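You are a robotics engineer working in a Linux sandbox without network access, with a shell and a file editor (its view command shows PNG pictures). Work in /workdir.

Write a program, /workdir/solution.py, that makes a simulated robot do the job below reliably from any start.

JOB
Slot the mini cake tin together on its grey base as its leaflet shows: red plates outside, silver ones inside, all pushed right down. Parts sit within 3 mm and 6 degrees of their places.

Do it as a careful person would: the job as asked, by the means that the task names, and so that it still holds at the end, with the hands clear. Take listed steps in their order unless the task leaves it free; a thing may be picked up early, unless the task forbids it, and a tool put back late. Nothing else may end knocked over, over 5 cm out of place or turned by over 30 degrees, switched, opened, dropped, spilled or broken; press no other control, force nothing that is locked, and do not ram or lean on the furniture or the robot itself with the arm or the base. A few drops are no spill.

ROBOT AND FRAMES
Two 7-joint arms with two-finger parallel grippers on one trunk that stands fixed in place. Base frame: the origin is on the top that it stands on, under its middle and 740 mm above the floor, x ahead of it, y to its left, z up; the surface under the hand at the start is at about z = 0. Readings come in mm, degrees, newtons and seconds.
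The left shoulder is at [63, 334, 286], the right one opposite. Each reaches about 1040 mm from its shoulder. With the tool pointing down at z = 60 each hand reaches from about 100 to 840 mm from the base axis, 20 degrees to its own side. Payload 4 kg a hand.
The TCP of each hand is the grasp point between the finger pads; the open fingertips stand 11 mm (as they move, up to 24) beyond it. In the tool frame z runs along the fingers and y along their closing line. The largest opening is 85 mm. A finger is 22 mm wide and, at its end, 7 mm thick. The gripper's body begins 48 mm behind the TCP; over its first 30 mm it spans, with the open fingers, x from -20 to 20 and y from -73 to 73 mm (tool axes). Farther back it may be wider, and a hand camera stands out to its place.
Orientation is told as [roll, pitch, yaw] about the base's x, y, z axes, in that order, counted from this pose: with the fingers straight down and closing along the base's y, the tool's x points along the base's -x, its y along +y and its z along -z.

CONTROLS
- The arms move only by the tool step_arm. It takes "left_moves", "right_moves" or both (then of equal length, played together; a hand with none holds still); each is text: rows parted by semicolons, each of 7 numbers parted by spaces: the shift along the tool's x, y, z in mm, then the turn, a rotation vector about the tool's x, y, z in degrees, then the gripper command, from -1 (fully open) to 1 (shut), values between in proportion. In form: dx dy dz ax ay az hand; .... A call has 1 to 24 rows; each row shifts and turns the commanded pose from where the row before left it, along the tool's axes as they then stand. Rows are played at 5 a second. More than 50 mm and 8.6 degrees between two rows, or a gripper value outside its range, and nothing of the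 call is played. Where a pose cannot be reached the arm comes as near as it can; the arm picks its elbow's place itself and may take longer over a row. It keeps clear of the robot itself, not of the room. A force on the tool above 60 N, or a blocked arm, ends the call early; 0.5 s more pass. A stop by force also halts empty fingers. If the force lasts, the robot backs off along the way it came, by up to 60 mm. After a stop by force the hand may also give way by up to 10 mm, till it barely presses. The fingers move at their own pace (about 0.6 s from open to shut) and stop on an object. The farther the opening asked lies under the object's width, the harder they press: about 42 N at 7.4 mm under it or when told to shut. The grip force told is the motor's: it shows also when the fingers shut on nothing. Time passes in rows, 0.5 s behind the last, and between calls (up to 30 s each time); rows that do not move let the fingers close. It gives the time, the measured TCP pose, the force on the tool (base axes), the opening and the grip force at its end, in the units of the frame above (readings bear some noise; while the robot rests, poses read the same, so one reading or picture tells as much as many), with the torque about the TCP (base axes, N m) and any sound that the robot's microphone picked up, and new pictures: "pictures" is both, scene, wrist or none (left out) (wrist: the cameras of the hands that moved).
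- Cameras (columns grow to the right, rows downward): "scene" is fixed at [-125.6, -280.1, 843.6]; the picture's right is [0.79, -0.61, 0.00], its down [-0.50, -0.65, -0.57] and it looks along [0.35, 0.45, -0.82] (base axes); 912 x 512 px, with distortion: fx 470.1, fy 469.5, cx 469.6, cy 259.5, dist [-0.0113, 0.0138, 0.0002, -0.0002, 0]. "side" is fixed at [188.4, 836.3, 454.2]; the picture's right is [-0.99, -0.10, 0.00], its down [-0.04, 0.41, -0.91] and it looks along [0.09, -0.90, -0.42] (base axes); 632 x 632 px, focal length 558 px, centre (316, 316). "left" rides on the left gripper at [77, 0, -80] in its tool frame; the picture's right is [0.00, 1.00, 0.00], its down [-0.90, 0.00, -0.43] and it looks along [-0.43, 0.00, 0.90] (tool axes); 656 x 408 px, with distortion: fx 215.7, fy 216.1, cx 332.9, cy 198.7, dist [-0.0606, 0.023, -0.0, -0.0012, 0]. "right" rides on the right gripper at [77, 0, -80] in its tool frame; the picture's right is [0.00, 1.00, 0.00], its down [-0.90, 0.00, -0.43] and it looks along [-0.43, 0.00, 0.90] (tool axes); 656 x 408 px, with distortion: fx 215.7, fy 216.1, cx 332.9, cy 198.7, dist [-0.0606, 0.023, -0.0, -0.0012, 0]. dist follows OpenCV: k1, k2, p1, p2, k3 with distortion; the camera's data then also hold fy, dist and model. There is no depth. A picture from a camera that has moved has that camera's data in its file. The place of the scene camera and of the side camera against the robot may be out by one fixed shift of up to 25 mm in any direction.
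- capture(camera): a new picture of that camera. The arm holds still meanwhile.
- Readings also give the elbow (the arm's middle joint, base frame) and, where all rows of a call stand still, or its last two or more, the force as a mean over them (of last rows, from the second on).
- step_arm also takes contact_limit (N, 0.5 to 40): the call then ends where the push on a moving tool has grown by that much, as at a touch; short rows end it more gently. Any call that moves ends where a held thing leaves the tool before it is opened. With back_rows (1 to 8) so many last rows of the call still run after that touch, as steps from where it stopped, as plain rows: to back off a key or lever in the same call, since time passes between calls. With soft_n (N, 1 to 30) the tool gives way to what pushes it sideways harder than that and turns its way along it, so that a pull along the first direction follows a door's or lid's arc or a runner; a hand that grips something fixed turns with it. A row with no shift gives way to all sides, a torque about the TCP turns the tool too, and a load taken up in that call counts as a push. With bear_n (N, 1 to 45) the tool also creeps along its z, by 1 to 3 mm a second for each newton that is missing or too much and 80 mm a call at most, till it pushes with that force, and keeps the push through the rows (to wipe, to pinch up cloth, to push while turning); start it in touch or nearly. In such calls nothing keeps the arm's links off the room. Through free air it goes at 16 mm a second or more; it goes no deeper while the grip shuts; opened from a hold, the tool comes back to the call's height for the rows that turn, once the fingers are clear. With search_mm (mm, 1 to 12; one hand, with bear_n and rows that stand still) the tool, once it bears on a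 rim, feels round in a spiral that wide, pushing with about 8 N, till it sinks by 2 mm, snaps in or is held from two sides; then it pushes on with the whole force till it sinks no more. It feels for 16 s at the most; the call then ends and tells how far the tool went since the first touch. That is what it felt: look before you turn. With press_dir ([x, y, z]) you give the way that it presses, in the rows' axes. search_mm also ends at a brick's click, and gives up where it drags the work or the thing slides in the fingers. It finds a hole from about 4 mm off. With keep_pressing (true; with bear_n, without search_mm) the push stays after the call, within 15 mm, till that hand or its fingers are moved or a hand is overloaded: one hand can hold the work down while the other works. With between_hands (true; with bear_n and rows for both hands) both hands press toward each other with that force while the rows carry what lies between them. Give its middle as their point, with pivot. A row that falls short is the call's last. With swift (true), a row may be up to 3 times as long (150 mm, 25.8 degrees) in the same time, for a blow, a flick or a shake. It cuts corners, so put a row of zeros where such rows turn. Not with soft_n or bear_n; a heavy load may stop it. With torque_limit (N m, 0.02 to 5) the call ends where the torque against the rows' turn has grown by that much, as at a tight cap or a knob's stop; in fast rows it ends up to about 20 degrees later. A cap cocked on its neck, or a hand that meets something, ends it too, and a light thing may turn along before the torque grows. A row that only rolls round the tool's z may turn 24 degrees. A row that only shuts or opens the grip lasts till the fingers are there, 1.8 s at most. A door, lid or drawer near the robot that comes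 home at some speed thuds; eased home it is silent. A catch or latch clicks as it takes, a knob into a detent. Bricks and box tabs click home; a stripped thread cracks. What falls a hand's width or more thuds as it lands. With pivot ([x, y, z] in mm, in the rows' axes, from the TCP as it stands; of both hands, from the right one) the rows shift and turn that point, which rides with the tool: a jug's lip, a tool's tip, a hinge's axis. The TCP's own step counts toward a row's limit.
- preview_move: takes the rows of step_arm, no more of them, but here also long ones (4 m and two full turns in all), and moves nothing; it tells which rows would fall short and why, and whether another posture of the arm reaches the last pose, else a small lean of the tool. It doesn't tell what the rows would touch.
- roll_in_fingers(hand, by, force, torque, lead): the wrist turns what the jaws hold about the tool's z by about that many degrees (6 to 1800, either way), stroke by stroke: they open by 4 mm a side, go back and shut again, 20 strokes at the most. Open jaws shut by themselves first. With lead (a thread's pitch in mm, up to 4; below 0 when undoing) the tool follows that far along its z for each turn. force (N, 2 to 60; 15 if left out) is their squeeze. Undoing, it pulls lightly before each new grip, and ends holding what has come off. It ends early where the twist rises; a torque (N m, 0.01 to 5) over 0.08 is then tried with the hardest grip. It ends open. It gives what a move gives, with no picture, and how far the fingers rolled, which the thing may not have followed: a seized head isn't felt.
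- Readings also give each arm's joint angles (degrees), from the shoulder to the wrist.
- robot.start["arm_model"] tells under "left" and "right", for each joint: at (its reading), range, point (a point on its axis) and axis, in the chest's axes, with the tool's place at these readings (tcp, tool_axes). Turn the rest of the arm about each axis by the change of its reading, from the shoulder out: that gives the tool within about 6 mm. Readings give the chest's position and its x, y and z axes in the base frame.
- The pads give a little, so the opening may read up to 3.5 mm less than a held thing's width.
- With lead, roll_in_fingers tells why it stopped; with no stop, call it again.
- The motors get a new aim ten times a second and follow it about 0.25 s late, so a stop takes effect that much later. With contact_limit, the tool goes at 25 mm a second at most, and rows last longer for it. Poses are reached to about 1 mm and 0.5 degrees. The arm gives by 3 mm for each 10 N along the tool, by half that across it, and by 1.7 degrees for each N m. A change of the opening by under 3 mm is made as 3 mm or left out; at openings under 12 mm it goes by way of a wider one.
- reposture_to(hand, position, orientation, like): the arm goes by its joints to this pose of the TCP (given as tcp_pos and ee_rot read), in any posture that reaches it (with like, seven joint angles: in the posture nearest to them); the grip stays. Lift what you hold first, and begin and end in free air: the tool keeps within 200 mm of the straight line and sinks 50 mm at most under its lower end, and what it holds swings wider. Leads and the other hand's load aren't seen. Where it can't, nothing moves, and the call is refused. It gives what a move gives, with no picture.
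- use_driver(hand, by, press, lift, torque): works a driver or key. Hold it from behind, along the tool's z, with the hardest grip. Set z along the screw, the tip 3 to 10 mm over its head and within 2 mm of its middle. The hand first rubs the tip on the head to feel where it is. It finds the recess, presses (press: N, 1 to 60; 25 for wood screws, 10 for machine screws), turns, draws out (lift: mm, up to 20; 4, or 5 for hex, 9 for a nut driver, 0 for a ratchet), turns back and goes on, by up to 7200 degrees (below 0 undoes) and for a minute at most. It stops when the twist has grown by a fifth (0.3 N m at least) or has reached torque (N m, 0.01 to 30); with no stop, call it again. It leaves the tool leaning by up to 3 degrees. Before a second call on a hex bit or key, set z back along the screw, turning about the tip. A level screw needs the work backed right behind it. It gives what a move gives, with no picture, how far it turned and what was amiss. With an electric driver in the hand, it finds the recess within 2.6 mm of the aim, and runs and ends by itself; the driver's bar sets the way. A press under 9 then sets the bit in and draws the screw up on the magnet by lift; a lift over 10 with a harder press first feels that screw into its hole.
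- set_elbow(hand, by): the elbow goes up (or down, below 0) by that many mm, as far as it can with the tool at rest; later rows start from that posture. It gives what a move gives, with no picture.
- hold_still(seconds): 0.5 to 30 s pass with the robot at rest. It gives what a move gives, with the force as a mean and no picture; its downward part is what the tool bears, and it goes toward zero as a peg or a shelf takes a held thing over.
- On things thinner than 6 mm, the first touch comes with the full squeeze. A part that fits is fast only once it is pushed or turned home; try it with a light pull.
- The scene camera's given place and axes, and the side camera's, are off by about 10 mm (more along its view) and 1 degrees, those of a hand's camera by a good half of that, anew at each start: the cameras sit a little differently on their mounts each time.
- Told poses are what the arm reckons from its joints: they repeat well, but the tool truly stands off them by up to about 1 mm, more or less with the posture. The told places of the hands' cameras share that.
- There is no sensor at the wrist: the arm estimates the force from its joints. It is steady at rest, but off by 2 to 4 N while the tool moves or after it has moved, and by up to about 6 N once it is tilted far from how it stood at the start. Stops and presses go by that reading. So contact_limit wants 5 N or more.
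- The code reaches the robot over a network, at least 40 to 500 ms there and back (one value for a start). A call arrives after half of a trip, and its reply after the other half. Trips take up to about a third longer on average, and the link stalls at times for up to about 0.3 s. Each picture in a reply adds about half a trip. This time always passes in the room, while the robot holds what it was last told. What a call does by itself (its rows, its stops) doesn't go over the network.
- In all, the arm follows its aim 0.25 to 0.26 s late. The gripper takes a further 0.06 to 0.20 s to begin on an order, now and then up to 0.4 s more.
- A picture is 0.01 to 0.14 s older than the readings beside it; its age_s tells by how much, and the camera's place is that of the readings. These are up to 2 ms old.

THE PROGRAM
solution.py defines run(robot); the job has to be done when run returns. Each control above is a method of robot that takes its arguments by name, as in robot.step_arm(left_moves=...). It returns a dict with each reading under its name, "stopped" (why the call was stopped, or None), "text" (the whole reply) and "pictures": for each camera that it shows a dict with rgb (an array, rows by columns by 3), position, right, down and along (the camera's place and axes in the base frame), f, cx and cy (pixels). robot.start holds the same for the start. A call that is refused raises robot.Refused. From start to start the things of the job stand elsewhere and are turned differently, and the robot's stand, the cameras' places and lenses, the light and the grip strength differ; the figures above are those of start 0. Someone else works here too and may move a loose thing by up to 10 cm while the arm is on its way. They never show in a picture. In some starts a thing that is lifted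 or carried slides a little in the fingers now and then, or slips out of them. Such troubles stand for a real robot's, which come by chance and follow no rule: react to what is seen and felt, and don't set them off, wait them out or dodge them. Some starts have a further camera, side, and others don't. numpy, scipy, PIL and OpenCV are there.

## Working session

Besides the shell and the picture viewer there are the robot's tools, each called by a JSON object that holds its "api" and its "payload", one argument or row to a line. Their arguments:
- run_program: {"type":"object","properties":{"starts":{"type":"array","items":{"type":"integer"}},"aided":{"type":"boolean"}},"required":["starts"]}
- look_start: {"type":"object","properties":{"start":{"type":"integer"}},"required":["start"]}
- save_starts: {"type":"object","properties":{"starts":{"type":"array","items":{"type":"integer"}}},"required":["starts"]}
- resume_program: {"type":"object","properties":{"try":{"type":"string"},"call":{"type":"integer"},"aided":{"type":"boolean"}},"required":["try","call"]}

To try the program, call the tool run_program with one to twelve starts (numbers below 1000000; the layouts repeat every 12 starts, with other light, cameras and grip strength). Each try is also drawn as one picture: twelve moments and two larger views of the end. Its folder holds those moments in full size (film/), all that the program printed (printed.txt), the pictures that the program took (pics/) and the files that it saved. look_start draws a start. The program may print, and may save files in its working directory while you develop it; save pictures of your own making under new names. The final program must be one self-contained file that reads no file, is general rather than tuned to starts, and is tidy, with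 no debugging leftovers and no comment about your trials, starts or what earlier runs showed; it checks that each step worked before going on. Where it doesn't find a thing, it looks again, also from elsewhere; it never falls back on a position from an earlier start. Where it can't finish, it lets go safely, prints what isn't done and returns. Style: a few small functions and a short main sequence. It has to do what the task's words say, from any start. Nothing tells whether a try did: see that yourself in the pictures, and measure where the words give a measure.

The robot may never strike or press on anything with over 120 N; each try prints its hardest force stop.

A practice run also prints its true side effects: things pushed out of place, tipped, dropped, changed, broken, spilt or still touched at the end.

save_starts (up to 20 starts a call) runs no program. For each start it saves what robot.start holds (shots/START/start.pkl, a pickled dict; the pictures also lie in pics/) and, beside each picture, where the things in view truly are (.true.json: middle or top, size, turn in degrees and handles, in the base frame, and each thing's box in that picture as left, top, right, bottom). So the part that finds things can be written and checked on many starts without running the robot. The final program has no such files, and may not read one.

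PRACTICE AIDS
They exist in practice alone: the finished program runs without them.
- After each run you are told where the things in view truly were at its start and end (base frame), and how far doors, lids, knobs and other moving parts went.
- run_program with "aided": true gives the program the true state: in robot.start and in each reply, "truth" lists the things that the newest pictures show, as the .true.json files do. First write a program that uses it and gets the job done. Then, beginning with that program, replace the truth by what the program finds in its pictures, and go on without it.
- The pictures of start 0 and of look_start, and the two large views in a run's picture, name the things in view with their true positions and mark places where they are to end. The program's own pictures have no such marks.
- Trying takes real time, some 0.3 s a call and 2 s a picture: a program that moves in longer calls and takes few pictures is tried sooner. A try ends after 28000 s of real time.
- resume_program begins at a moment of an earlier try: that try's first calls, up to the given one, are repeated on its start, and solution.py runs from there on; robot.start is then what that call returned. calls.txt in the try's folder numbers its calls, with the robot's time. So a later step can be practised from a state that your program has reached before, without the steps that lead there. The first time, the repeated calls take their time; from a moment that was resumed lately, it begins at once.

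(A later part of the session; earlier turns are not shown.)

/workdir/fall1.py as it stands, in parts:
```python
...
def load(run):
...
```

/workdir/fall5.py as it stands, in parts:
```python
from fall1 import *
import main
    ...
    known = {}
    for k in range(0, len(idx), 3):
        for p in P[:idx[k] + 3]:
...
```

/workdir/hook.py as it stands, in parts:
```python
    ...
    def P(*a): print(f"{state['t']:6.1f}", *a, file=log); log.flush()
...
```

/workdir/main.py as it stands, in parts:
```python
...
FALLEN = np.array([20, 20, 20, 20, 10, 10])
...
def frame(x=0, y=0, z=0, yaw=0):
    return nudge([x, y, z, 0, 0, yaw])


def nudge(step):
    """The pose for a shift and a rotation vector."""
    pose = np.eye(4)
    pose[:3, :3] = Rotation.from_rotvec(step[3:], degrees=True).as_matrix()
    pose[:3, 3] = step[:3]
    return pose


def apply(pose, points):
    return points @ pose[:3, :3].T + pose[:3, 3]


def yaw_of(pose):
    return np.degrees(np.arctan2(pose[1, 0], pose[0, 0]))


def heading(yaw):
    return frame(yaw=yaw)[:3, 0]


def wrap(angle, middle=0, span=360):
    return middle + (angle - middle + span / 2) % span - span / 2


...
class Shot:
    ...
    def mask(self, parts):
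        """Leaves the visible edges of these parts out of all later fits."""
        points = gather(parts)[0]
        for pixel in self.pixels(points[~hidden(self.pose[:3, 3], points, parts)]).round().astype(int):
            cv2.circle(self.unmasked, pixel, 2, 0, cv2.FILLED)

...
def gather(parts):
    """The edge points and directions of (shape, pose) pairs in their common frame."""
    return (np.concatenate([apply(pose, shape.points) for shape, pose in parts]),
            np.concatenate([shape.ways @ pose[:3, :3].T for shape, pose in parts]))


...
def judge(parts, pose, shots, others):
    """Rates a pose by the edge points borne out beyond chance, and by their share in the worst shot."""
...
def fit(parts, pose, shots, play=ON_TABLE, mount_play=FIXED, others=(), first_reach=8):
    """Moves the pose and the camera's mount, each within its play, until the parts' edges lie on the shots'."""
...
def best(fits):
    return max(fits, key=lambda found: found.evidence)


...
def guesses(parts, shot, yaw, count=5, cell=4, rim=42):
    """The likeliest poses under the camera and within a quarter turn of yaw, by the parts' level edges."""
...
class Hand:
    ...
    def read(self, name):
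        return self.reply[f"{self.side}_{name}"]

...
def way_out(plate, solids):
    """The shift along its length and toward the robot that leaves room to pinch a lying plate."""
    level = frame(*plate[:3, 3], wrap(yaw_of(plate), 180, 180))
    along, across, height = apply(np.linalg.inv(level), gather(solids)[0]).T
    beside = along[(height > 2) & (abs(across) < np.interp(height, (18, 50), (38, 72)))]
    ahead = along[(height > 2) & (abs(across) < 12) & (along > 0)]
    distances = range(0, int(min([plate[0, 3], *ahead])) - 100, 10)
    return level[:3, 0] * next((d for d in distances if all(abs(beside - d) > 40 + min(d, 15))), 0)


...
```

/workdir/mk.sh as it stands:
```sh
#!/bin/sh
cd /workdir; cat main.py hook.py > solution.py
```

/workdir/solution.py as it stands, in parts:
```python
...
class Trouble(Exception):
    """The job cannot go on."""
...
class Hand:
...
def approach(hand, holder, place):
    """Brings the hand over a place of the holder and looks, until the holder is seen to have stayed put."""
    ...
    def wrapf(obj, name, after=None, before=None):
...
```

```bash
cat /tmp/bash_jobs.1000/805592952724/stdout /tmp/bash_jobs.1000/805592952724/stderr
```

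```text
043_start36 468 [(381.0, 36.0, 76.0), (602.0, 195.0, 133.0)] None
043_start36 491 [(381.0, 36.0, 76.0), (602.0, 195.0, 133.0)] None
043_start36 517 [(381.0, 36.0, 76.0), (602.0, 195.0, 133.0)] None
043_start36 546 [(381.0, 36.0, 76.0), (602.0, 195.0, 133.0)] None
043_start37 323 [(282.0, -77.0, 53.0), (572.0, 101.0, 133.0)] (array([283., -77.,  53.]), array([-0., -0.,  0.]))
043_start38 282 [(274.0, 93.0, 28.0), (247.0, -191.0, 32.0), (261.0, -193.0, 45.0), (602.0, 155.0, 133.0)] None
043_start38 304 [(274.0, 93.0, 28.0), (247.0, -191.0, 32.0), (261.0, -193.0, 45.0), (602.0, 155.0, 133.0)] None
043_start38 330 [(274.0, 93.0, 28.0), (247.0, -191.0, 32.0), (261.0, -193.0, 45.0), (602.0, 155.0, 133.0)] None
043_start38 355 [(274.0, 93.0, 28.0), (247.0, -191.0, 32.0), (261.0, -193.0, 45.0)] None
043_start38 428 [(322.0, 86.0, 28.0), (247.0, -191.0, 32.0), (261.0, -193.0, 45.0), (602.0, 155.0, 133.0)] None
043_start38 451 [(322.0, 86.0, 28.0), (247.0, -191.0, 32.0), (261.0, -193.0, 45.0), (602.0, 155.0, 133.0)] None
043_start38 475 [(322.0, 86.0, 28.0), (247.0, -191.0, 32.0), (261.0, -193.0, 45.0), (602.0, 155.0, 133.0)] None
043_start38 501 [(322.0, 86.0, 28.0), (247.0, -191.0, 32.0), (261.0, -193.0, 45.0)] None
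043_start39 163 [(331.0, 162.0, 1.0)] (array([332., 162.,   2.]), array([-189.,   14.,    0.]))
043_start39 212 [(154.0, 175.0, 1.0), (608.0, 30.0, 133.0)] (array([155., 174.,   2.]), array([-0.,  0.,  0.]))
043_start40 361 [(320.0, -132.0, 25.0), (378.0, -85.0, 32.0), (602.0, 64.0, 133.0)] (array([ 321., -133.,   25.]), array([-0., -0.,  0.]))
043_start40 406 [(291.0, -135.0, 20.0), (378.0, -84.0, 32.0), (602.0, 64.0, 133.0)] (array([ 292., -136.,   20.]), array([-40.,  -4.,   0.]))
043_start40 449 [(267.0, -138.0, 17.0), (378.0, -84.0, 32.0), (602.0, 64.0, 133.0)] (array([ 268., -138.,   17.]), array([-0., -0.,  0.]))
043_start40 491 [(258.0, -138.0, 16.0), (378.0, -84.0, 32.0), (602.0, 64.0, 133.0)] (array([ 259., -139.,   15.]), array([-0., -0.,  0.]))
043_start40 534 [(249.0, -139.0, 15.0), (378.0, -84.0, 32.0), (602.0, 64.0, 133.0)] (array([ 250., -139.,   15.]), array([-0., -0.,  0.]))
043_start41 245 [(298.0, 113.0, 21.0), (275.0, 30.0, 28.0), (515.0, 54.0, 133.0)] (array([298., 113.,  22.]), array([-0.,  0.,  0.]))
043_start41 315 [(305.0, 118.0, 21.0), (277.0, 31.0, 28.0), (515.0, 54.0, 133.0)] (array([306., 118.,  22.]), array([-0.,  0.,  0.]))
043_start42 276 [(311.0, 217.0, 1.0)] (array([312., 217.,   0.]), array([-109.,   13.,    0.]))
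043_start42 320 [(224.0, 228.0, 1.0)] (array([224., 228.,   1.]), array([-20.,   2.,   0.]))
043_start42 358 [(214.0, 229.0, 1.0)] (array([215., 229.,   1.]), array([-0.,  0.,  0.]))
043_start43 220 [(280.0, 189.0, 18.0)] (array([282., 188.,  17.]), array([-0., -0.,  0.]))
043_start44 333 [(369.0, -163.0, 25.0), (360.0, -139.0, 32.0), (563.0, 157.0, 133.0)] (array([ 369., -164.,   27.]), array([-145.,  -39.,    0.]))
043_start44 383 [(290.0, -186.0, 20.0), (360.0, -139.0, 32.0), (563.0, 157.0, 133.0)] (array([ 290., -186.,   22.]), array([-68., -18.,   0.]))
043_start44 429 [(268.0, -192.0, 17.0), (360.0, -139.0, 32.0), (563.0, 157.0, 133.0)] (array([ 267., -192.,   18.]), array([-39., -10.,   0.]))
043_start44 474 [(239.0, -200.0, 14.0), (360.0, -139.0, 32.0), (563.0, 157.0, 133.0)] (array([ 238., -200.,   15.]), array([-0., -0.,  0.]))
043_start44 693 [(348.0, -94.0, 1.0), (360.0, -139.0, 32.0), (563.0, 157.0, 133.0)] (array([348., -94.,   1.]), array([-147.,  -30.,    0.]))
043_start44 739 [(222.0, -120.0, 1.0), (360.0, -139.0, 32.0), (563.0, 157.0, 133.0)] (array([ 221., -120.,    1.]), array([-0., -0.,  0.]))
043_start44 818 [(227.0, -144.0, 1.0), (563.0, 157.0, 133.0)] (array([ 227., -144.,    1.]), array([-0., -0.,  0.]))
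043_start45 394 [(238.0, -109.0, 26.0), (567.0, 40.0, 133.0)] (array([ 237., -109.,   26.]), array([-59., -11.,   0.]))
043_start46 330 [(334.0, -123.0, 15.0), (560.0, 64.0, 133.0)] None
043_start46 375 [(180.0, -142.0, 1.0), (560.0, 64.0, 133.0)] (array([ 180., -143.,    2.]), array([-30.,   3.,   0.]))
043_start46 415 [(171.0, -141.0, 1.0), (560.0, 64.0, 133.0)] (array([ 171., -142.,    2.]), array([-0.,  0.,  0.]))
043_start47 394 [(252.0, 17.0, 53.0), (516.0, -35.0, 133.0)] (array([251.,  17.,  54.]), array([-0.,  0.,  0.]))

real	9m58.867s
user	10m4.313s
sys	0m4.079s
```

```bash
cd /workdir && cat runs/043_start46/printed.txt | cut -c1-200; cat > fall6.py <<'E'
from fall1 import *
import main
src = open('fall5.py').read()
def plate_lying(shots, plate, solids):
    for shot in shots:
        shot.mask(solids)
    parts, lies = [(plate, np.eye(4))], [nudge([0, 0, height, roll, 0, 0]) for height in (5, 45) for roll in (-90, 90)]
    pose = best(fit(parts, guess @ lie, shots, FALLEN, others=solids, first_reach=12)
                for shot in shots for lie in lies for guess in guesses([(plate, lie)], shot, 0)).pose
    sh = [judge(parts, pose, [shot], solids).share for shot in shots]
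    along, height, across = apply(np.linalg.inv(pose), gather(solids)[0]).T
    m = (abs(along) < 60) & (abs(across) < 15) & (height * pose[2, 1] > 8)
    print(np.round(sh, 2), pose[:3, 3].round(), pose[2, 1].round(2), m.sum(), (height * pose[2, 1])[m].round()[:10])
    return pose
src = src.replace('from fall1 import *', '').replace('range(0, len(idx), 3)', 'map(int, KS)')
KS = sys.argv[2:]; sys.argv = sys.argv[:2]
exec(src)
E
python fall6.py 043_start46 0
```

```text
DROP plate 7 row 2 of 7
The tin is together.
334s LYING (array([ 334.1, -123.3,   15.5]), 7, np.float64(-0.79)) [87. 81. 64.]
334s WAY [-158.8  -19.5    0. ]
379s LYING (array([ 180.1, -143.3,    1.8]), -6, np.float64(-1.0)) [82. 62. 83.]
379s WAY [-9.9  1.1  0. ]
419s LYING (array([ 171.4, -142.2,    2. ]), -6, np.float64(-1.0)) [82. 63. 78.]
419s WAY [-0.  0.  0.]
462s PINCH 22.2
487s PINCH 8.8
t=629 fakes=0 pics=65 ins=[0.2 0.9 0.4 -0.4 -0.1 0.4 -0.4 -0.1 0.2 -0.1] press=[0.9 0.8 0.7 0.9 0.7 0.7 0.8 0.7 0.9] grasp=[]
[0.86 0.81 0.64] [ 334. -123.   16.] -0.79 12 [49. 48. 47. 46. 46. 50. 49. 48. 47. 46.]
043_start46 330 [(334.0, -123.0, 15.0), (560.0, 64.0, 133.0)] (array([ 334., -123.,   16.]), array([-169.,  -21.,    0.]))
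```

```bash
cd /workdir && cat > fall6.py <<'E'
from fall1 import *
import main
src = open('fall5.py').read(); out = []
def plate_lying(shots, plate, solids):
    for shot in shots:
        shot.mask(solids)
    parts, lies = [(plate, np.eye(4))], [nudge([0, 0, height, roll, 0, 0]) for height in (5, 45) for roll in (-90, 90)]
    pose = best(fit(parts, guess @ lie, shots, FALLEN, others=solids, first_reach=12)
                for shot in shots for lie in lies for guess in guesses([(plate, lie)], shot, 0)).pose
    sh = [judge(parts, pose, [shot], solids).share for shot in shots]
    out.append((run, P[idx[k]]['t'], lying, sh, pose, gather(solids)[0]))
    return pose
exec(src.replace('from fall1 import *', ''))
pickle.dump(out, open(f'f6_{sys.argv[1]}.pkl', 'wb'))
E
export OMP_NUM_THREADS=1 OPENBLAS_NUM_THREADS=1
(python fall6.py 043_start36 043_start38 043_start37 043_start41 043_start43 043_start45 > /dev/null &  python fall6.py 043_start40 043_start44 043_start46 043_start47 > /dev/null; wait)
cat > fall7.py <<'E'
from fall1 import *
for f in ('043_start36', '043_start40'):
    for run, t, lying, sh, pose, pts in pickle.load(open(f'f6_{f}.pkl', 'rb')):
        true = min(np.linalg.norm(np.array(c) - pose[:3, 3]) for c in lying) < 5
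        along, across, height = apply(np.linalg.inv(frame(*pose[:3, 3], yaw_of(pose))), pts).T
        print(run[-2:], round(t), true, np.median(sh).round(2), pose[:3, 3].round(), pose[2, 1].round(2), [int(((abs(along) < 60) & (abs(across) < a) & (height > h)).sum()) for a, h in ((10, 12), (12, 15), (15, 20))])
E
python fall7.py
```

```text
36 468 False 0.3 [ 320. -412.   -2.] 1.0 [0, 0, 0]
36 491 False 0.35 [ 319. -400.   14.] 0.97 [0, 0, 0]
36 517 False 0.32 [ 320. -395.   23.] -0.98 [0, 0, 0]
36 546 False 0.41 [ 287. -565.   12.] -0.99 [0, 0, 0]
38 282 True 0.45 [ 262. -192.   46.] 0.06 [0, 0, 0]
38 304 False 0.35 [ 261. -203.   45.] 0.53 [0, 0, 0]
38 330 False 0.35 [ 319. -395.   27.] 0.96 [0, 0, 0]
38 355 False 0.52 [326. -26.  -2.] 0.96 [118, 130, 138]
38 428 False 0.41 [345.  65.  61.] -0.98 [0, 0, 0]
38 451 False 0.31 [ 250. -200.   42.] -0.51 [0, 0, 0]
38 475 False 0.34 [ 287. -608.   11.] 0.98 [0, 0, 0]
38 501 False 0.42 [ 497. -454.    7.] 1.0 [0, 0, 0]
37 323 True 0.82 [283. -77.  53.] -1.0 [0, 0, 0]
41 245 True 0.8 [298. 113.  22.] 0.99 [0, 0, 0]
41 315 True 0.8 [306. 118.  22.] 0.99 [0, 0, 0]
43 220 True 0.81 [282. 188.  17.] 0.99 [0, 0, 0]
45 394 True 0.82 [ 237. -109.   26.] -1.0 [0, 0, 0]
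40 361 True 0.79 [ 321. -133.   25.] -1.0 [0, 0, 0]
40 406 True 0.76 [ 292. -136.   20.] -0.98 [0, 0, 0]
40 449 True 0.74 [ 268. -138.   17.] -0.98 [0, 0, 0]
40 491 True 0.72 [ 259. -139.   15.] -0.99 [0, 0, 0]
40 534 True 0.72 [ 250. -139.   15.] -0.99 [0, 0, 0]
44 333 True 0.83 [ 369. -164.   27.] -1.0 [0, 0, 0]
44 383 True 0.83 [ 290. -186.   22.] -0.97 [0, 0, 0]
44 429 True 0.82 [ 267. -192.   18.] -0.98 [0, 0, 0]
44 474 True 0.78 [ 238. -200.   15.] -0.99 [0, 0, 0]
44 693 True 0.77 [348. -94.   1.] -1.0 [0, 0, 0]
44 739 True 0.65 [ 221. -120.    1.] -1.0 [0, 0, 0]
44 818 True 0.68 [ 227. -144.    1.] -1.0 [0, 0, 0]
46 330 True 0.81 [ 334. -123.   16.] -0.79 [0, 0, 0]
46 375 True 0.81 [ 180. -143.    2.] -1.0 [0, 0, 0]
46 415 True 0.78 [ 171. -142.    2.] -1.0 [0, 0, 0]
47 394 True 0.77 [251.  17.  54.] -1.0 [0, 0, 0]
```

```bash
cd /workdir && python - <<'E'
s = open('main.py').read()
old = '''    along, height, across = apply(np.linalg.inv(pose), gather(solids)[0]).T
    covered = any((abs(along) < 60) & (abs(across) < 15) & (height * pose[2, 1] > 8))
'''
new = '''    along, across, height = surroundings(pose, solids)
    covered = any((abs(along) < 60) & (abs(across) < 12) & (height > 15))
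'''
assert old in s; s = s.replace(old, new)
old = '''def plate_lying(shots, plate, solids):'''
new = '''def surroundings(plate, solids):
    """The solids' edge points as seen from a plate: along it toward the robot, across it, and above it."""
    level = frame(*plate[:3, 3], wrap(yaw_of(plate), 180, 180))
    return apply(np.linalg.inv(level), gather(solids)[0]).T


def plate_lying(shots, plate, solids):'''
s = s.replace(old, new)
old = '''    level = frame(*plate[:3, 3], wrap(yaw_of(plate), 180, 180))
    along, across, height = apply(np.linalg.inv(level), gather(solids)[0]).T
    beside'''
new = '''    along, across, height = surroundings(plate, solids)
    beside'''
assert old in s; s = s.replace(old, new)
old = '''    return level[:3, 0] * next((d for d in distances if all(abs(beside - d) > 40 + min(d, 15))), 0)
'''
new = '''    distance = next((d for d in distances if all(abs(beside - d) > 40 + min(d, 15))), 0)
    return distance * heading(wrap(yaw_of(plate), 180, 180))
'''
assert old in s; s = s.replace(old, new)
open('main.py', 'w').write(s)
E
./mk.sh && cat testE.py >> solution.py && python -c "import solution" && awk 'length>120' main.py
```

```text
(no output)
```

{"api": "run_program", "payload": {
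  "starts": [48,49,50,51,52,53],
  "aided": true
}}

```text
start 48: the program ran to its end; ended at 557 s after 286 calls; force stops 0; side effects: none; picture: runs/044_start48/film.png
truly, at the start (base frame, mm): cake tin base middle [293.0, 81.0, 13.0], turned -13.0 degrees; long tin side middle [258.0, 324.0, 32.0], turned 20.0 degrees; long tin divider middle [246.0, 356.0, 32.0], turned 20.0 degrees; long tin divider middle [281.0, 260.0, 32.0], turned 20.0 degrees; long tin side middle [269.0, 292.0, 32.0], turned 20.0 degrees; short tin side middle [267.0, -188.0, 32.0], turned -24.0 degrees; short tin divider middle [239.0, -250.0, 32.0], turned -24.0 degrees; short tin divider middle [281.0, -157.0, 32.0], turned -24.0 degrees; short tin divider middle [253.0, -219.0, 32.0], turned -24.0 degrees; short tin side middle [295.0, -126.0, 32.0], turned -24.0 degrees; mini cake tin leaflet middle [602.0, 195.0, 133.0], turned -94.0 degrees; short plate rack middle [267.0, -188.0, 12.0], turned -24.0 degrees; long plate rack middle [263.0, 308.0, 12.0], turned 20.0 degrees; pusher middle [320.0, -345.0, 42.0], turned -90.0 degrees; pusher block middle [320.0, -380.0, 16.0], turned -90.0 degrees; pusher middle [321.0, -416.0, 42.0], turned -90.0 degrees
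truly, at the end (base frame, mm): cake tin base middle [293.0, 81.0, 13.0], turned -13.0 degrees; long tin side middle [308.0, 154.0, 28.0], turned -13.0 degrees; long tin divider middle [297.0, 105.0, 28.0], turned -13.0 degrees; long tin divider middle [286.0, 57.0, 28.0], turned -13.0 degrees; long tin side middle [275.0, 8.0, 28.0], turned 167.0 degrees; short tin side middle [195.0, 102.0, 28.0], turned 77.0 degrees; short tin divider middle [341.0, 70.0, 28.0], turned 77.0 degrees; short tin divider middle [292.0, 81.0, 28.0], turned 77.0 degrees; short tin divider middle [243.0, 92.0, 28.0], turned 77.0 degrees; short tin side middle [389.0, 59.0, 28.0], turned 77.0 degrees; pusher middle [320.0, -345.0, 42.0], turned -90.0 degrees; pusher middle [321.0, -416.0, 42.0], turned -90.0 degrees; pusher block middle [320.0, -380.0, 16.0], turned -90.0 degrees; push pop tube middle [230.0, -335.0, 33.0], turned -90.0 degrees; push pop tube middle [230.0, -420.0, 33.0], turned -90.0 degrees; long plate rack middle [264.0, 308.0, 12.0], turned 19.0 degrees
DROP plate 3 row 1 of 7
The tin is together.
201s LYING (array([273.6, 200.5,  16.3]), 6, np.float64(0.99)) [82. 78. 77.]
201s WAY [-0. -0.  0.]
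244s PINCH 12.7
264s PINCH 8.3
t=556 fakes=0 pics=53 ins=[-0.1 0.2 -0.6 -0.2 0.6 -0.1 0.4 0.2 0.4 0.1] press=[0.6 0.9 0.7 0.8 0.5 0.2 0.5 0.3 0.1] grasp=[]

start 49: the program ran to its end; ended at 634 s after 286 calls; force stops 0; side effects: none; picture: runs/044_start49/film.png
truly, at the start (base frame, mm): cake tin base middle [290.0, 12.0, 13.0], turned -86.0 degrees; long tin side middle [290.0, 267.0, 32.0], turned -3.0 degrees; long tin divider middle [292.0, 301.0, 32.0], turned -3.0 degrees; long tin divider middle [286.0, 199.0, 32.0], turned -3.0 degrees; long tin side middle [288.0, 233.0, 32.0], turned -3.0 degrees; short tin side middle [236.0, -225.0, 32.0], turned -2.0 degrees; short tin divider middle [234.0, -293.0, 32.0], turned -2.0 degrees; short tin divider middle [238.0, -191.0, 32.0], turned -2.0 degrees; short tin divider middle [235.0, -259.0, 32.0], turned -2.0 degrees; short tin side middle [239.0, -157.0, 32.0], turned -2.0 degrees; mini cake tin leaflet middle [572.0, 101.0, 133.0], turned -96.0 degrees; short plate rack middle [236.0, -225.0, 12.0], turned -2.0 degrees; pusher middle [320.0, -395.0, 42.0], turned -90.0 degrees; long plate rack middle [289.0, 250.0, 12.0], turned -3.0 degrees; pusher block middle [320.0, -430.0, 16.0], turned -90.0 degrees; pusher middle [321.0, -466.0, 42.0], turned -90.0 degrees
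truly, at the end (base frame, mm): cake tin base middle [290.0, 12.0, 13.0], turned -86.0 degrees; long tin side middle [365.0, 18.0, 28.0], turned -86.0 degrees; long tin divider middle [265.0, 11.0, 28.0], turned 94.0 degrees; long tin divider middle [315.0, 15.0, 28.0], turned -86.0 degrees; long tin side middle [215.0, 8.0, 28.0], turned -86.0 degrees; short tin side middle [297.0, -86.0, 28.0], turned 4.0 degrees; short tin divider middle [290.0, 13.0, 28.0], turned 4.0 degrees; short tin divider middle [287.0, 63.0, 28.0], turned 4.0 degrees; short tin divider middle [294.0, -37.0, 28.0], turned 4.0 degrees; short tin side middle [283.0, 112.0, 28.0], turned 4.0 degrees; pusher middle [320.0, -395.0, 42.0], turned -90.0 degrees; pusher middle [321.0, -466.0, 42.0], turned -90.0 degrees; push pop tube middle [230.0, -385.0, 33.0], turned -90.0 degrees; pusher block middle [320.0, -430.0, 16.0], turned -90.0 degrees; push pop tube middle [230.0, -470.0, 33.0], turned -90.0 degrees; long plate rack middle [289.0, 250.0, 12.0], turned -3.0 degrees
DROP plate 1 row 8 of 11
The tin is together.
174s LYING (array([247.9,  60.8,  19.5]), -63, np.float64(0.99)) [87. 83. 87.]
174s WAY [-0.  0.  0.]
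215s PINCH 9.7
237s PINCH 8.7
t=634 fakes=0 pics=53 ins=[0.5 -0.1 7.3 0.5 -0.3 0.3 -0.1 0.4 0.4 0.2] press=[0.2 0.2 0.3 0.0 0.8 0.6 0.8 0.6 0.6] grasp=[]

start 50: the program ran to its end; ended at 649 s after 306 calls; force stops 0; side effects: none; picture: runs/044_start50/film.png
truly, at the start (base frame, mm): cake tin base middle [345.0, 74.0, 13.0], turned 75.0 degrees; long tin side middle [337.0, 326.0, 32.0], turned 0.0 degrees; long tin divider middle [337.0, 360.0, 32.0], turned 0.0 degrees; long tin divider middle [337.0, 258.0, 32.0], turned 0.0 degrees; long tin side middle [337.0, 292.0, 32.0], turned 0.0 degrees; short tin side middle [247.0, -193.0, 32.0], turned -5.0 degrees; short tin divider middle [241.0, -261.0, 32.0], turned -5.0 degrees; short tin divider middle [250.0, -159.0, 32.0], turned -5.0 degrees; short tin divider middle [244.0, -227.0, 32.0], turned -5.0 degrees; short tin side middle [253.0, -125.0, 32.0], turned -5.0 degrees; mini cake tin leaflet middle [602.0, 155.0, 133.0], turned -90.0 degrees; long plate rack middle [337.0, 309.0, 12.0], turned 0.0 degrees; pusher middle [320.0, -345.0, 42.0], turned -90.0 degrees; short plate rack middle [247.0, -193.0, 12.0], turned -5.0 degrees; pusher middle [321.0, -416.0, 42.0], turned -90.0 degrees; pusher block middle [320.0, -380.0, 16.0], turned -90.0 degrees
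truly, at the end (base frame, mm): cake tin base middle [345.0, 74.0, 13.0], turned 75.0 degrees; long tin side middle [273.0, 94.0, 28.0], turned -105.0 degrees; long tin divider middle [321.0, 82.0, 28.0], turned -105.0 degrees; long tin divider middle [370.0, 69.0, 28.0], turned -105.0 degrees; long tin side middle [418.0, 56.0, 28.0], turned -105.0 degrees; short tin side middle [371.0, 172.0, 28.0], turned -15.0 degrees; short tin divider middle [345.0, 75.0, 28.0], turned -15.0 degrees; short tin divider middle [358.0, 124.0, 28.0], turned -15.0 degrees; short tin divider middle [333.0, 27.0, 28.0], turned -15.0 degrees; short tin side middle [320.0, -21.0, 28.0], turned -15.0 degrees; pusher middle [320.0, -345.0, 42.0], turned -90.0 degrees; pusher middle [321.0, -416.0, 42.0], turned -90.0 degrees; pusher block middle [320.0, -380.0, 16.0], turned -90.0 degrees; push pop tube middle [230.0, -335.0, 33.0], turned -90.0 degrees; push pop tube middle [230.0, -420.0, 33.0], turned -90.0 degrees; long plate rack middle [337.0, 310.0, 12.0], turned 0.0 degrees
DROP plate 9 row 1 of 3
The tin is together.
436s LYING (array([290.3, -72.8,   0.4]), -17, np.float64(1.0)) [86. 84. 78.]
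436s WAY [-133.5   42.1    0. ]
486s LYING (array([159.2, -29.3,   0.1]), -18, np.float64(1.0)) [83. 76. 67.]
486s WAY [-0.  0.  0.]
530s PINCH 23.3
550s PINCH 9.2
t=649 fakes=0 pics=59 ins=[-0.6 -0.5 -1.0 6.4 0.5 -0.4 0.7 0.4 -2.9 -0.6] press=[-0.1 0.3 0.1 0.4 0.9 1.0 0.9 1.0 0.7] grasp=[]

start 51: the program ran to its end; ended at 556 s after 287 calls; force stops 0; side effects: none; picture: runs/044_start51/film.png
truly, at the start (base frame, mm): cake tin base middle [318.0, 40.0, 13.0], turned 177.0 degrees; long tin side middle [340.0, 271.0, 32.0], turned -4.0 degrees; long tin divider middle [343.0, 305.0, 32.0], turned -4.0 degrees; long tin divider middle [336.0, 203.0, 32.0], turned -4.0 degrees; long tin side middle [338.0, 237.0, 32.0], turned -4.0 degrees; short tin side middle [383.0, -189.0, 32.0], turned -8.0 degrees; short tin divider middle [373.0, -257.0, 32.0], turned -8.0 degrees; short tin divider middle [388.0, -156.0, 32.0], turned -8.0 degrees; short tin divider middle [378.0, -223.0, 32.0], turned -8.0 degrees; short tin side middle [393.0, -122.0, 32.0], turned -8.0 degrees; short plate rack middle [383.0, -189.0, 12.0], turned -8.0 degrees; mini cake tin leaflet middle [608.0, 30.0, 133.0], turned -89.0 degrees; long plate rack middle [339.0, 254.0, 12.0], turned -4.0 degrees; pusher middle [320.0, -345.0, 42.0], turned -90.0 degrees; pusher block middle [320.0, -380.0, 16.0], turned -90.0 degrees; pusher middle [321.0, -416.0, 42.0], turned -90.0 degrees
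truly, at the end (base frame, mm): cake tin base middle [318.0, 40.0, 13.0], turned 177.0 degrees; long tin side middle [322.0, 115.0, 28.0], turned -3.0 degrees; long tin divider middle [316.0, 16.0, 28.0], turned -3.0 degrees; long tin divider middle [319.0, 65.0, 28.0], turned -3.0 degrees; long tin side middle [313.0, -34.0, 28.0], turned -3.0 degrees; short tin side middle [218.0, 46.0, 28.0], turned 87.0 degrees; short tin divider middle [318.0, 41.0, 28.0], turned 87.0 degrees; short tin divider middle [268.0, 43.0, 28.0], turned -93.0 degrees; short tin divider middle [368.0, 38.0, 28.0], turned 87.0 degrees; short tin side middle [418.0, 35.0, 28.0], turned 87.0 degrees; pusher middle [320.0, -345.0, 42.0], turned -90.0 degrees; pusher middle [321.0, -416.0, 42.0], turned -90.0 degrees; pusher block middle [320.0, -380.0, 16.0], turned -90.0 degrees; push pop tube middle [230.0, -335.0, 33.0], turned -90.0 degrees; push pop tube middle [230.0, -420.0, 33.0], turned -90.0 degrees; long plate rack middle [339.0, 252.0, 12.0], turned -4.0 degrees
DROP plate 7 row 7 of 12
The tin is together.
343s LYING (array([291.1, -15.8,  53.3]), 51, np.float64(-1.0)) [83. 80. 85.]
343s WAY [-0. -0.  0.]
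386s PINCH 17.3
404s PINCH 8.8
t=556 fakes=0 pics=53 ins=[0.3 -0.1 0.5 0.3 0.4 0.2 -1.4 0.7 0.3 -0.2] press=[0.9 0.7 0.8 0.9 1.0 0.9 1.1 1.2 0.9] grasp=[]

start 52: the program ran to its end; ended at 979 s after 444 calls; force stops 0; side effects: none; picture: runs/044_start52/film.png
truly, at the start (base frame, mm): cake tin base middle [292.0, 91.0, 13.0], turned 154.0 degrees; long tin side middle [303.0, 375.0, 32.0], turned 4.0 degrees; long tin divider middle [301.0, 409.0, 32.0], turned 4.0 degrees; long tin divider middle [308.0, 307.0, 32.0], turned 4.0 degrees; long tin side middle [305.0, 341.0, 32.0], turned 4.0 degrees; short tin side middle [372.0, -152.0, 32.0], turned -6.0 degrees; short tin divider middle [365.0, -220.0, 32.0], turned -6.0 degrees; short tin divider middle [375.0, -118.0, 32.0], turned -6.0 degrees; short tin divider middle [369.0, -186.0, 32.0], turned -6.0 degrees; short tin side middle [378.0, -85.0, 32.0], turned -6.0 degrees; short plate rack middle [372.0, -152.0, 12.0], turned -6.0 degrees; mini cake tin leaflet middle [602.0, 64.0, 133.0], turned -91.0 degrees; long plate rack middle [304.0, 358.0, 12.0], turned 4.0 degrees; pusher middle [320.0, -345.0, 42.0], turned -90.0 degrees
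truly, at the end (base frame, mm): cake tin base middle [293.0, 93.0, 13.0], turned 154.0 degrees; long tin side middle [303.0, 372.0, 32.0], turned 4.0 degrees; long tin divider middle [304.0, 116.0, 28.0], turned -26.0 degrees; long tin divider middle [282.0, 70.0, 28.0], turned -26.0 degrees; long tin side middle [291.0, 150.0, 17.0], turned -26.0 degrees; short tin side middle [372.0, -152.0, 32.0], turned -6.0 degrees; short tin divider middle [365.0, -220.0, 32.0], turned -6.0 degrees; short tin divider middle [375.0, -118.0, 32.0], turned -6.0 degrees; short tin divider middle [369.0, -186.0, 32.0], turned -6.0 degrees; short tin side middle [378.0, -85.0, 32.0], turned -6.0 degrees; pusher middle [320.0, -345.0, 42.0], turned -90.0 degrees; pusher middle [321.0, -416.0, 42.0], turned -90.0 degrees; pusher block middle [320.0, -380.0, 16.0], turned -90.0 degrees; push pop tube middle [230.0, -335.0, 33.0], turned -90.0 degrees; long plate rack middle [304.0, 355.0, 12.0], turned 4.0 degrees; push pop tube middle [230.0, -420.0, 33.0], turned -90.0 degrees
DROP plate 3 row 4 of 8
Stopped: the long red plate at -75 mm could not be brought to its seat.
Not done: long red plate at -75 mm, long red plate at 75 mm, short silver plate at 0 mm, short silver plate at -50 mm, short silver plate at 50 mm, short red plate at -100 mm, short red plate at 100 mm
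198s LYING (array([287.1, 149.7,  17.6]), -25, np.float64(0.99)) [83. 76. 75.]
198s WAY [-0.  0.  0.]
243s MISSED right [294.3 144.6  27.6]
272s LYING (array([287.4, 148.9,  18.4]), -26, np.float64(0.99)) [84. 79. 67.]
272s WAY [-0.  0.  0.]
313s MISSED right [294.5 145.1  26.6]
343s LYING (array([287.7, 148.7,  18. ]), -26, np.float64(0.99)) [82. 76. 65.]
343s WAY [-0.  0.  0.]
384s MISSED right [295.9 144.5  27.7]
415s LYING (array([288.4, 149. ,  17.9]), -26, np.float64(0.99)) [81. 76. 66.]
415s WAY [-0.  0.  0.]
455s MISSED right [297.5 143.7  27.5]
485s LYING (array([288.8, 148.8,  17.8]), -26, np.float64(0.99)) [81. 77. 67.]
485s WAY [-0.  0.  0.]
530s MISSED right [296.4 144.5  27.7]
560s LYING (array([288.9, 148.8,  17.7]), -26, np.float64(0.99)) [82. 76. 68.]
560s WAY [-0.  0.  0.]
600s MISSED right [296.7 144.1  27.5]
630s LYING (array([289.3, 148.7,  18. ]), -26, np.float64(0.99)) [85. 78. 72.]
630s WAY [-0.  0.  0.]
668s MISSED right [296.4 144.7  26.4]
698s LYING (array([289.7, 148.8,  17.8]), -26, np.float64(0.99)) [85. 76. 69.]
698s WAY [-0.  0.  0.]
740s MISSED right [297.5 144.1  27.3]
772s LYING (array([290. , 148.5,  17.8]), -26, np.float64(0.99)) [83. 77. 73.]
772s WAY [-0.  0.  0.]
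816s MISSED right [297.5 144.3  27.4]
846s LYING (array([290.4, 148.6,  17.8]), -26, np.float64(1.0)) [82. 76. 67.]
846s WAY [-0.  0.  0.]
887s MISSED right [298.3 144.1  27.6]
917s LYING (array([290.8, 148.7,  17.4]), -26, np.float64(0.99)) [84. 77. 69.]
917s WAY [-0.  0.  0.]
953s MISSED right [299.7 143.5  27.4]
t=979 fakes=0 pics=89 ins=[6.1 0.4] press=[0.9 0.8] grasp=[]

start 53: the program ran to its end; ended at 291 s after 133 calls; force stops 0; side effects: none; picture: runs/044_start53/film.png
truly, at the start (base frame, mm): cake tin base middle [252.0, 24.0, 13.0], turned -76.0 degrees; long tin side middle [253.0, 322.0, 32.0], turned 4.0 degrees; long tin divider middle [251.0, 356.0, 32.0], turned 4.0 degrees; long tin divider middle [257.0, 254.0, 32.0], turned 4.0 degrees; long tin side middle [255.0, 288.0, 32.0], turned 4.0 degrees; short tin side middle [316.0, -233.0, 32.0], turned 9.0 degrees; short tin divider middle [327.0, -300.0, 32.0], turned 9.0 degrees; short tin divider middle [311.0, -199.0, 32.0], turned 9.0 degrees; short tin divider middle [322.0, -266.0, 32.0], turned 9.0 degrees; short tin side middle [305.0, -166.0, 32.0], turned 9.0 degrees; mini cake tin leaflet middle [515.0, 54.0, 133.0], turned -88.0 degrees; short plate rack middle [316.0, -233.0, 12.0], turned 9.0 degrees; pusher middle [270.0, -395.0, 42.0], turned -90.0 degrees; long plate rack middle [254.0, 305.0, 12.0], turned 4.0 degrees; pusher middle [271.0, -466.0, 42.0], turned -90.0 degrees; pusher block middle [270.0, -430.0, 16.0], turned -90.0 degrees
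truly, at the end (base frame, mm): cake tin base middle [252.0, 24.0, 13.0], turned -76.0 degrees; long tin side middle [253.0, 321.0, 32.0], turned 4.0 degrees; long tin divider middle [276.0, 30.0, 28.0], turned -76.0 degrees; long tin divider middle [227.0, 17.0, 28.0], turned -76.0 degrees; long tin side middle [121.0, 91.0, 4.0], turned -46.0 degrees; short tin side middle [316.0, -233.0, 32.0], turned 9.0 degrees; short tin divider middle [327.0, -300.0, 32.0], turned 9.0 degrees; short tin divider middle [311.0, -199.0, 32.0], turned 9.0 degrees; short tin divider middle [322.0, -266.0, 32.0], turned 9.0 degrees; short tin side middle [305.0, -166.0, 32.0], turned 9.0 degrees; pusher middle [270.0, -395.0, 42.0], turned -90.0 degrees; pusher middle [271.0, -466.0, 42.0], turned -90.0 degrees; pusher block middle [270.0, -430.0, 16.0], turned -90.0 degrees; long plate rack middle [254.0, 304.0, 12.0], turned 4.0 degrees; push pop tube middle [180.0, -385.0, 33.0], turned -90.0 degrees; short plate rack middle [316.0, -233.0, 12.0], turned 9.0 degrees
DROP plate 3 row 7 of 11
Stopped: a plate from the rack of long plates is not found where it could be picked up.
Not done: long red plate at -75 mm, long red plate at 75 mm, short silver plate at 0 mm, short silver plate at -50 mm, short silver plate at 50 mm, short red plate at -100 mm, short red plate at 100 mm
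203s LYING None [48. 41. 36.]
224s LYING None [45. 34. 48.]
245s LYING None [55. 37. 30.]
265s LYING None [48. 27. 60.]
t=291 fakes=0 pics=38 ins=[-1.0 -0.2] press=[-1.0 0.2] grasp=[]
```

```bash
cd /workdir && python - <<'E'
import pickle, numpy as np, cv2
rows=[]
for st in (52,53):
    P=pickle.load(open(f'runs/044_start{st}/ex.pkl','rb'))
    L=[p for p in P if p['tag']=='locate'][:3]
    rows.append(np.hstack([p['rgb'][:300] for p in L]))
cv2.imwrite('tmp.png', np.vstack(rows)[...,::-1])
E
```

```text
(no output)
```

View /workdir/tmp.png

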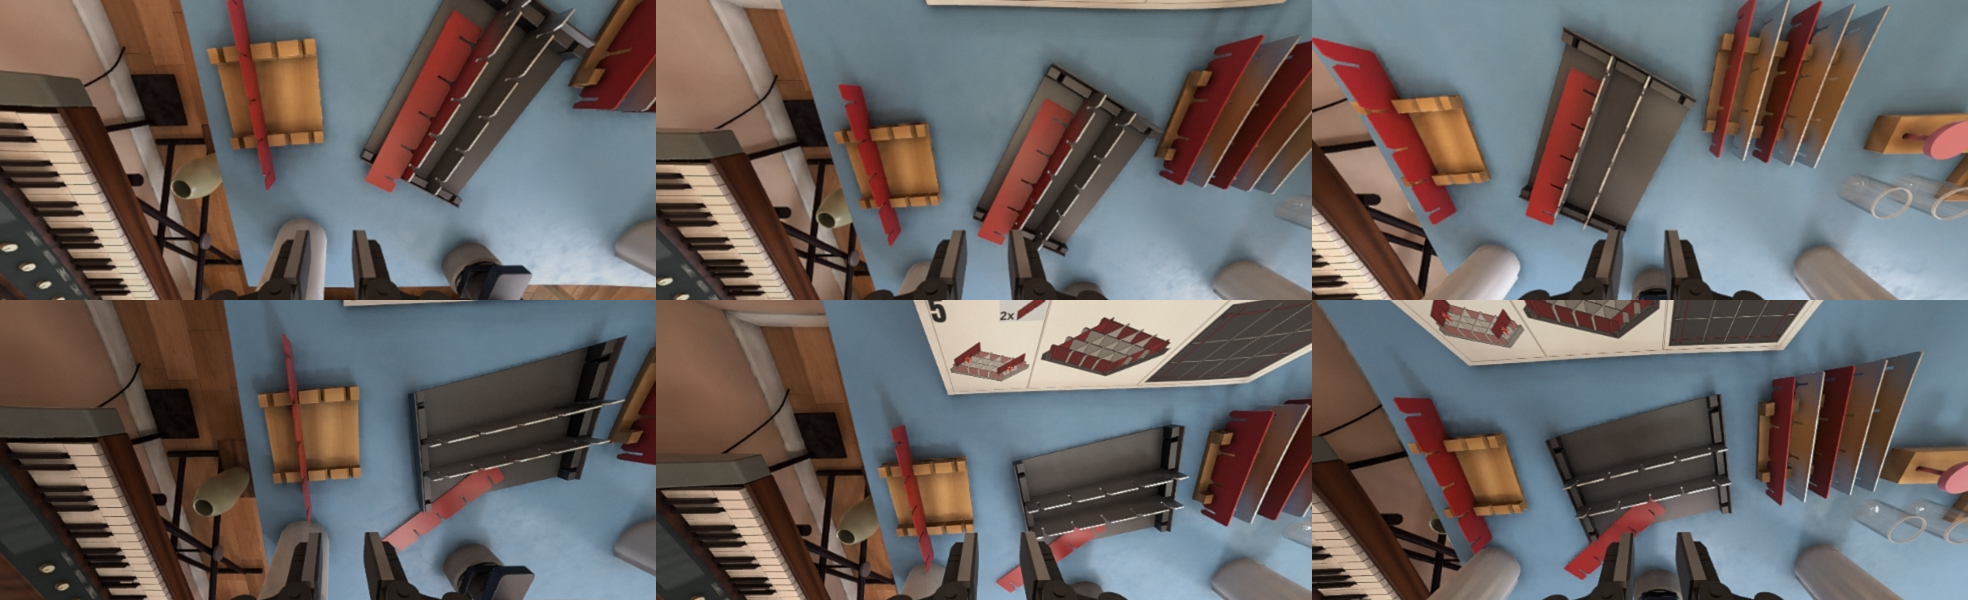

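```bash
cd /workdir && cat > testF.py <<'E'

def TEST(G, wrapf, P, state):
    n = {'plate': 0, 'at': 2 + state['seed'] % 6}
    def new(hand, helper, rack, tin, step, *a): n.update(plate=n['plate'] + 1)
    wrapf(G, 'transfer', before=new)
    def before(hand, holder, place):
        if holder.name == 'base' and n['plate'] == n['at']:
            approach(hand, holder, place)
            raise Trouble('test')
    wrapf(G, 'insert', before=before)
E
./mk.sh && cat testF.py >> solution.py
```

```text
(no output)
```

{"api": "run_program", "payload": {
  "starts": [54,55],
  "aided": true
}}

```text
start 54: the program ran to its end; ended at 212 s after 106 calls; force stops 0; side effects: none; picture: runs/045_start54/film.png
truly, at the start (base frame, mm): cake tin base middle [302.0, 70.0, 13.0], turned -173.0 degrees; long tin side middle [347.0, 329.0, 32.0], turned -13.0 degrees; long tin divider middle [354.0, 362.0, 32.0], turned -13.0 degrees; long tin divider middle [331.0, 263.0, 32.0], turned -13.0 degrees; long tin side middle [339.0, 296.0, 32.0], turned -13.0 degrees; short tin side middle [381.0, -188.0, 32.0], turned -39.0 degrees; short tin divider middle [339.0, -241.0, 32.0], turned -39.0 degrees; short tin divider middle [403.0, -161.0, 32.0], turned -39.0 degrees; short tin divider middle [360.0, -214.0, 32.0], turned -39.0 degrees; short tin side middle [424.0, -135.0, 32.0], turned -39.0 degrees; short plate rack middle [381.0, -188.0, 12.0], turned -39.0 degrees; mini cake tin leaflet middle [610.0, 97.0, 133.0], turned -89.0 degrees; long plate rack middle [343.0, 313.0, 12.0], turned -13.0 degrees; pusher middle [320.0, -345.0, 42.0], turned -90.0 degrees; pusher middle [321.0, -416.0, 42.0], turned -90.0 degrees; pusher block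 middle [320.0, -380.0, 16.0], turned -90.0 degrees
truly, at the end (base frame, mm): cake tin base middle [302.0, 70.0, 13.0], turned -173.0 degrees; long tin side middle [347.0, 330.0, 32.0], turned -13.0 degrees; long tin divider middle [299.0, 94.0, 28.0], turned 7.0 degrees; long tin divider middle [305.0, 46.0, 28.0], turned 7.0 degrees; long tin side middle [331.0, 264.0, 32.0], turned -13.0 degrees; short tin side middle [381.0, -188.0, 32.0], turned -39.0 degrees; short tin divider middle [339.0, -241.0, 32.0], turned -39.0 degrees; short tin divider middle [403.0, -161.0, 32.0], turned -39.0 degrees; short tin divider middle [360.0, -214.0, 32.0], turned -39.0 degrees; short tin side middle [424.0, -135.0, 32.0], turned -39.0 degrees; pusher middle [320.0, -345.0, 42.0], turned -90.0 degrees; pusher middle [321.0, -416.0, 42.0], turned -90.0 degrees; pusher block middle [320.0, -380.0, 16.0], turned -90.0 degrees; push pop tube middle [230.0, -335.0, 33.0], turned -90.0 degrees; push pop tube middle [230.0, -420.0, 33.0], turned -90.0 degrees; long plate rack middle [343.0, 314.0, 12.0], turned -13.0 degrees
Stopped: test.
Not done: long red plate at -75 mm, long red plate at 75 mm, short silver plate at 0 mm, short silver plate at -50 mm, short silver plate at 50 mm, short red plate at -100 mm, short red plate at 100 mm
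t=212 fakes=0 pics=24 ins=[0.1 -0.3 0.5] press=[0.6 0.8] grasp=[]

start 55: the program ran to its end; ended at 225 s after 124 calls; force stops 0; side effects: none; picture: runs/045_start55/film.png
truly, at the start (base frame, mm): cake tin base middle [276.0, 76.0, 13.0], turned 27.0 degrees; long tin side middle [278.0, 376.0, 32.0], turned -2.0 degrees; long tin divider middle [279.0, 410.0, 32.0], turned -2.0 degrees; long tin divider middle [275.0, 308.0, 32.0], turned -2.0 degrees; long tin side middle [277.0, 342.0, 32.0], turned -2.0 degrees; short tin side middle [276.0, -179.0, 32.0], turned 15.0 degrees; short tin divider middle [293.0, -245.0, 32.0], turned 15.0 degrees; short tin divider middle [267.0, -147.0, 32.0], turned 15.0 degrees; short tin divider middle [284.0, -212.0, 32.0], turned 15.0 degrees; short tin side middle [258.0, -114.0, 32.0], turned 15.0 degrees; mini cake tin leaflet middle [590.0, 86.0, 133.0], turned -91.0 degrees; short plate rack middle [276.0, -179.0, 12.0], turned 15.0 degrees; long plate rack middle [277.0, 359.0, 12.0], turned -2.0 degrees; pusher middle [320.0, -345.0, 42.0], turned -90.0 degrees
truly, at the end (base frame, mm): cake tin base middle [276.0, 77.0, 13.0], turned 27.0 degrees; long tin side middle [274.0, 310.0, 32.0], turned -2.0 degrees; long tin divider middle [265.0, 99.0, 28.0], turned 27.0 degrees; long tin divider middle [288.0, 55.0, 28.0], turned 27.0 degrees; long tin side middle [311.0, 9.0, 28.0], turned 27.0 degrees; short tin side middle [276.0, -179.0, 32.0], turned 15.0 degrees; short tin divider middle [293.0, -245.0, 32.0], turned 15.0 degrees; short tin divider middle [267.0, -147.0, 32.0], turned 15.0 degrees; short tin divider middle [284.0, -212.0, 32.0], turned 15.0 degrees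; short tin side middle [258.0, -114.0, 32.0], turned 15.0 degrees; pusher middle [320.0, -345.0, 42.0], turned -90.0 degrees; pusher middle [321.0, -416.0, 42.0], turned -90.0 degrees; pusher block middle [320.0, -380.0, 16.0], turned -90.0 degrees; push pop tube middle [230.0, -335.0, 33.0], turned -90.0 degrees; push pop tube middle [230.0, -420.0, 33.0], turned -90.0 degrees; long plate rack middle [277.0, 362.0, 12.0], turned -2.0 degrees
Stopped: test.
Not done: long red plate at 75 mm, short silver plate at 0 mm, short silver plate at -50 mm, short silver plate at 50 mm, short red plate at -100 mm, short red plate at 100 mm
t=225 fakes=0 pics=27 ins=[-0.1 -0.1 0.2 0.2] press=[0.6 0.5 0.3] grasp=[]
```

```bash
cd /workdir && cp main.py solution.py && cp main.py main_v3d.py && (python -m pyflakes solution.py 2>&1 | head -5); python - <<'E'
import ast,re
s=open('/workdir/solution.py').read(); t=ast.parse(s)
names=[n.name for n in ast.walk(t) if isinstance(n,(ast.FunctionDef,ast.ClassDef))]+[x.id for n in t.body if isinstance(n,ast.Assign) for tg in n.targets for x in ast.walk(tg) if isinstance(x,ast.Name)]
print('unused:',[n for n in names if len(re.findall(r'\b'+n+r'\b',s))<2])
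print('longest fn',sorted(((n.end_lineno-n.lineno+1,n.name) for n in ast.walk(t) if isinstance(n,ast.FunctionDef)),reverse=True)[:5])
print([l for l in s.split('\n') if re.search(r'open\(|pickle|truth|sleep|hold_still',l)])
E
```

```text
python3.13: No module named pyflakes
unused: ['run']
longest fn [(21, 'guesses'), (19, 'transfer'), (17, 'run'), (17, 'go'), (17, 'fit')]
[]
```

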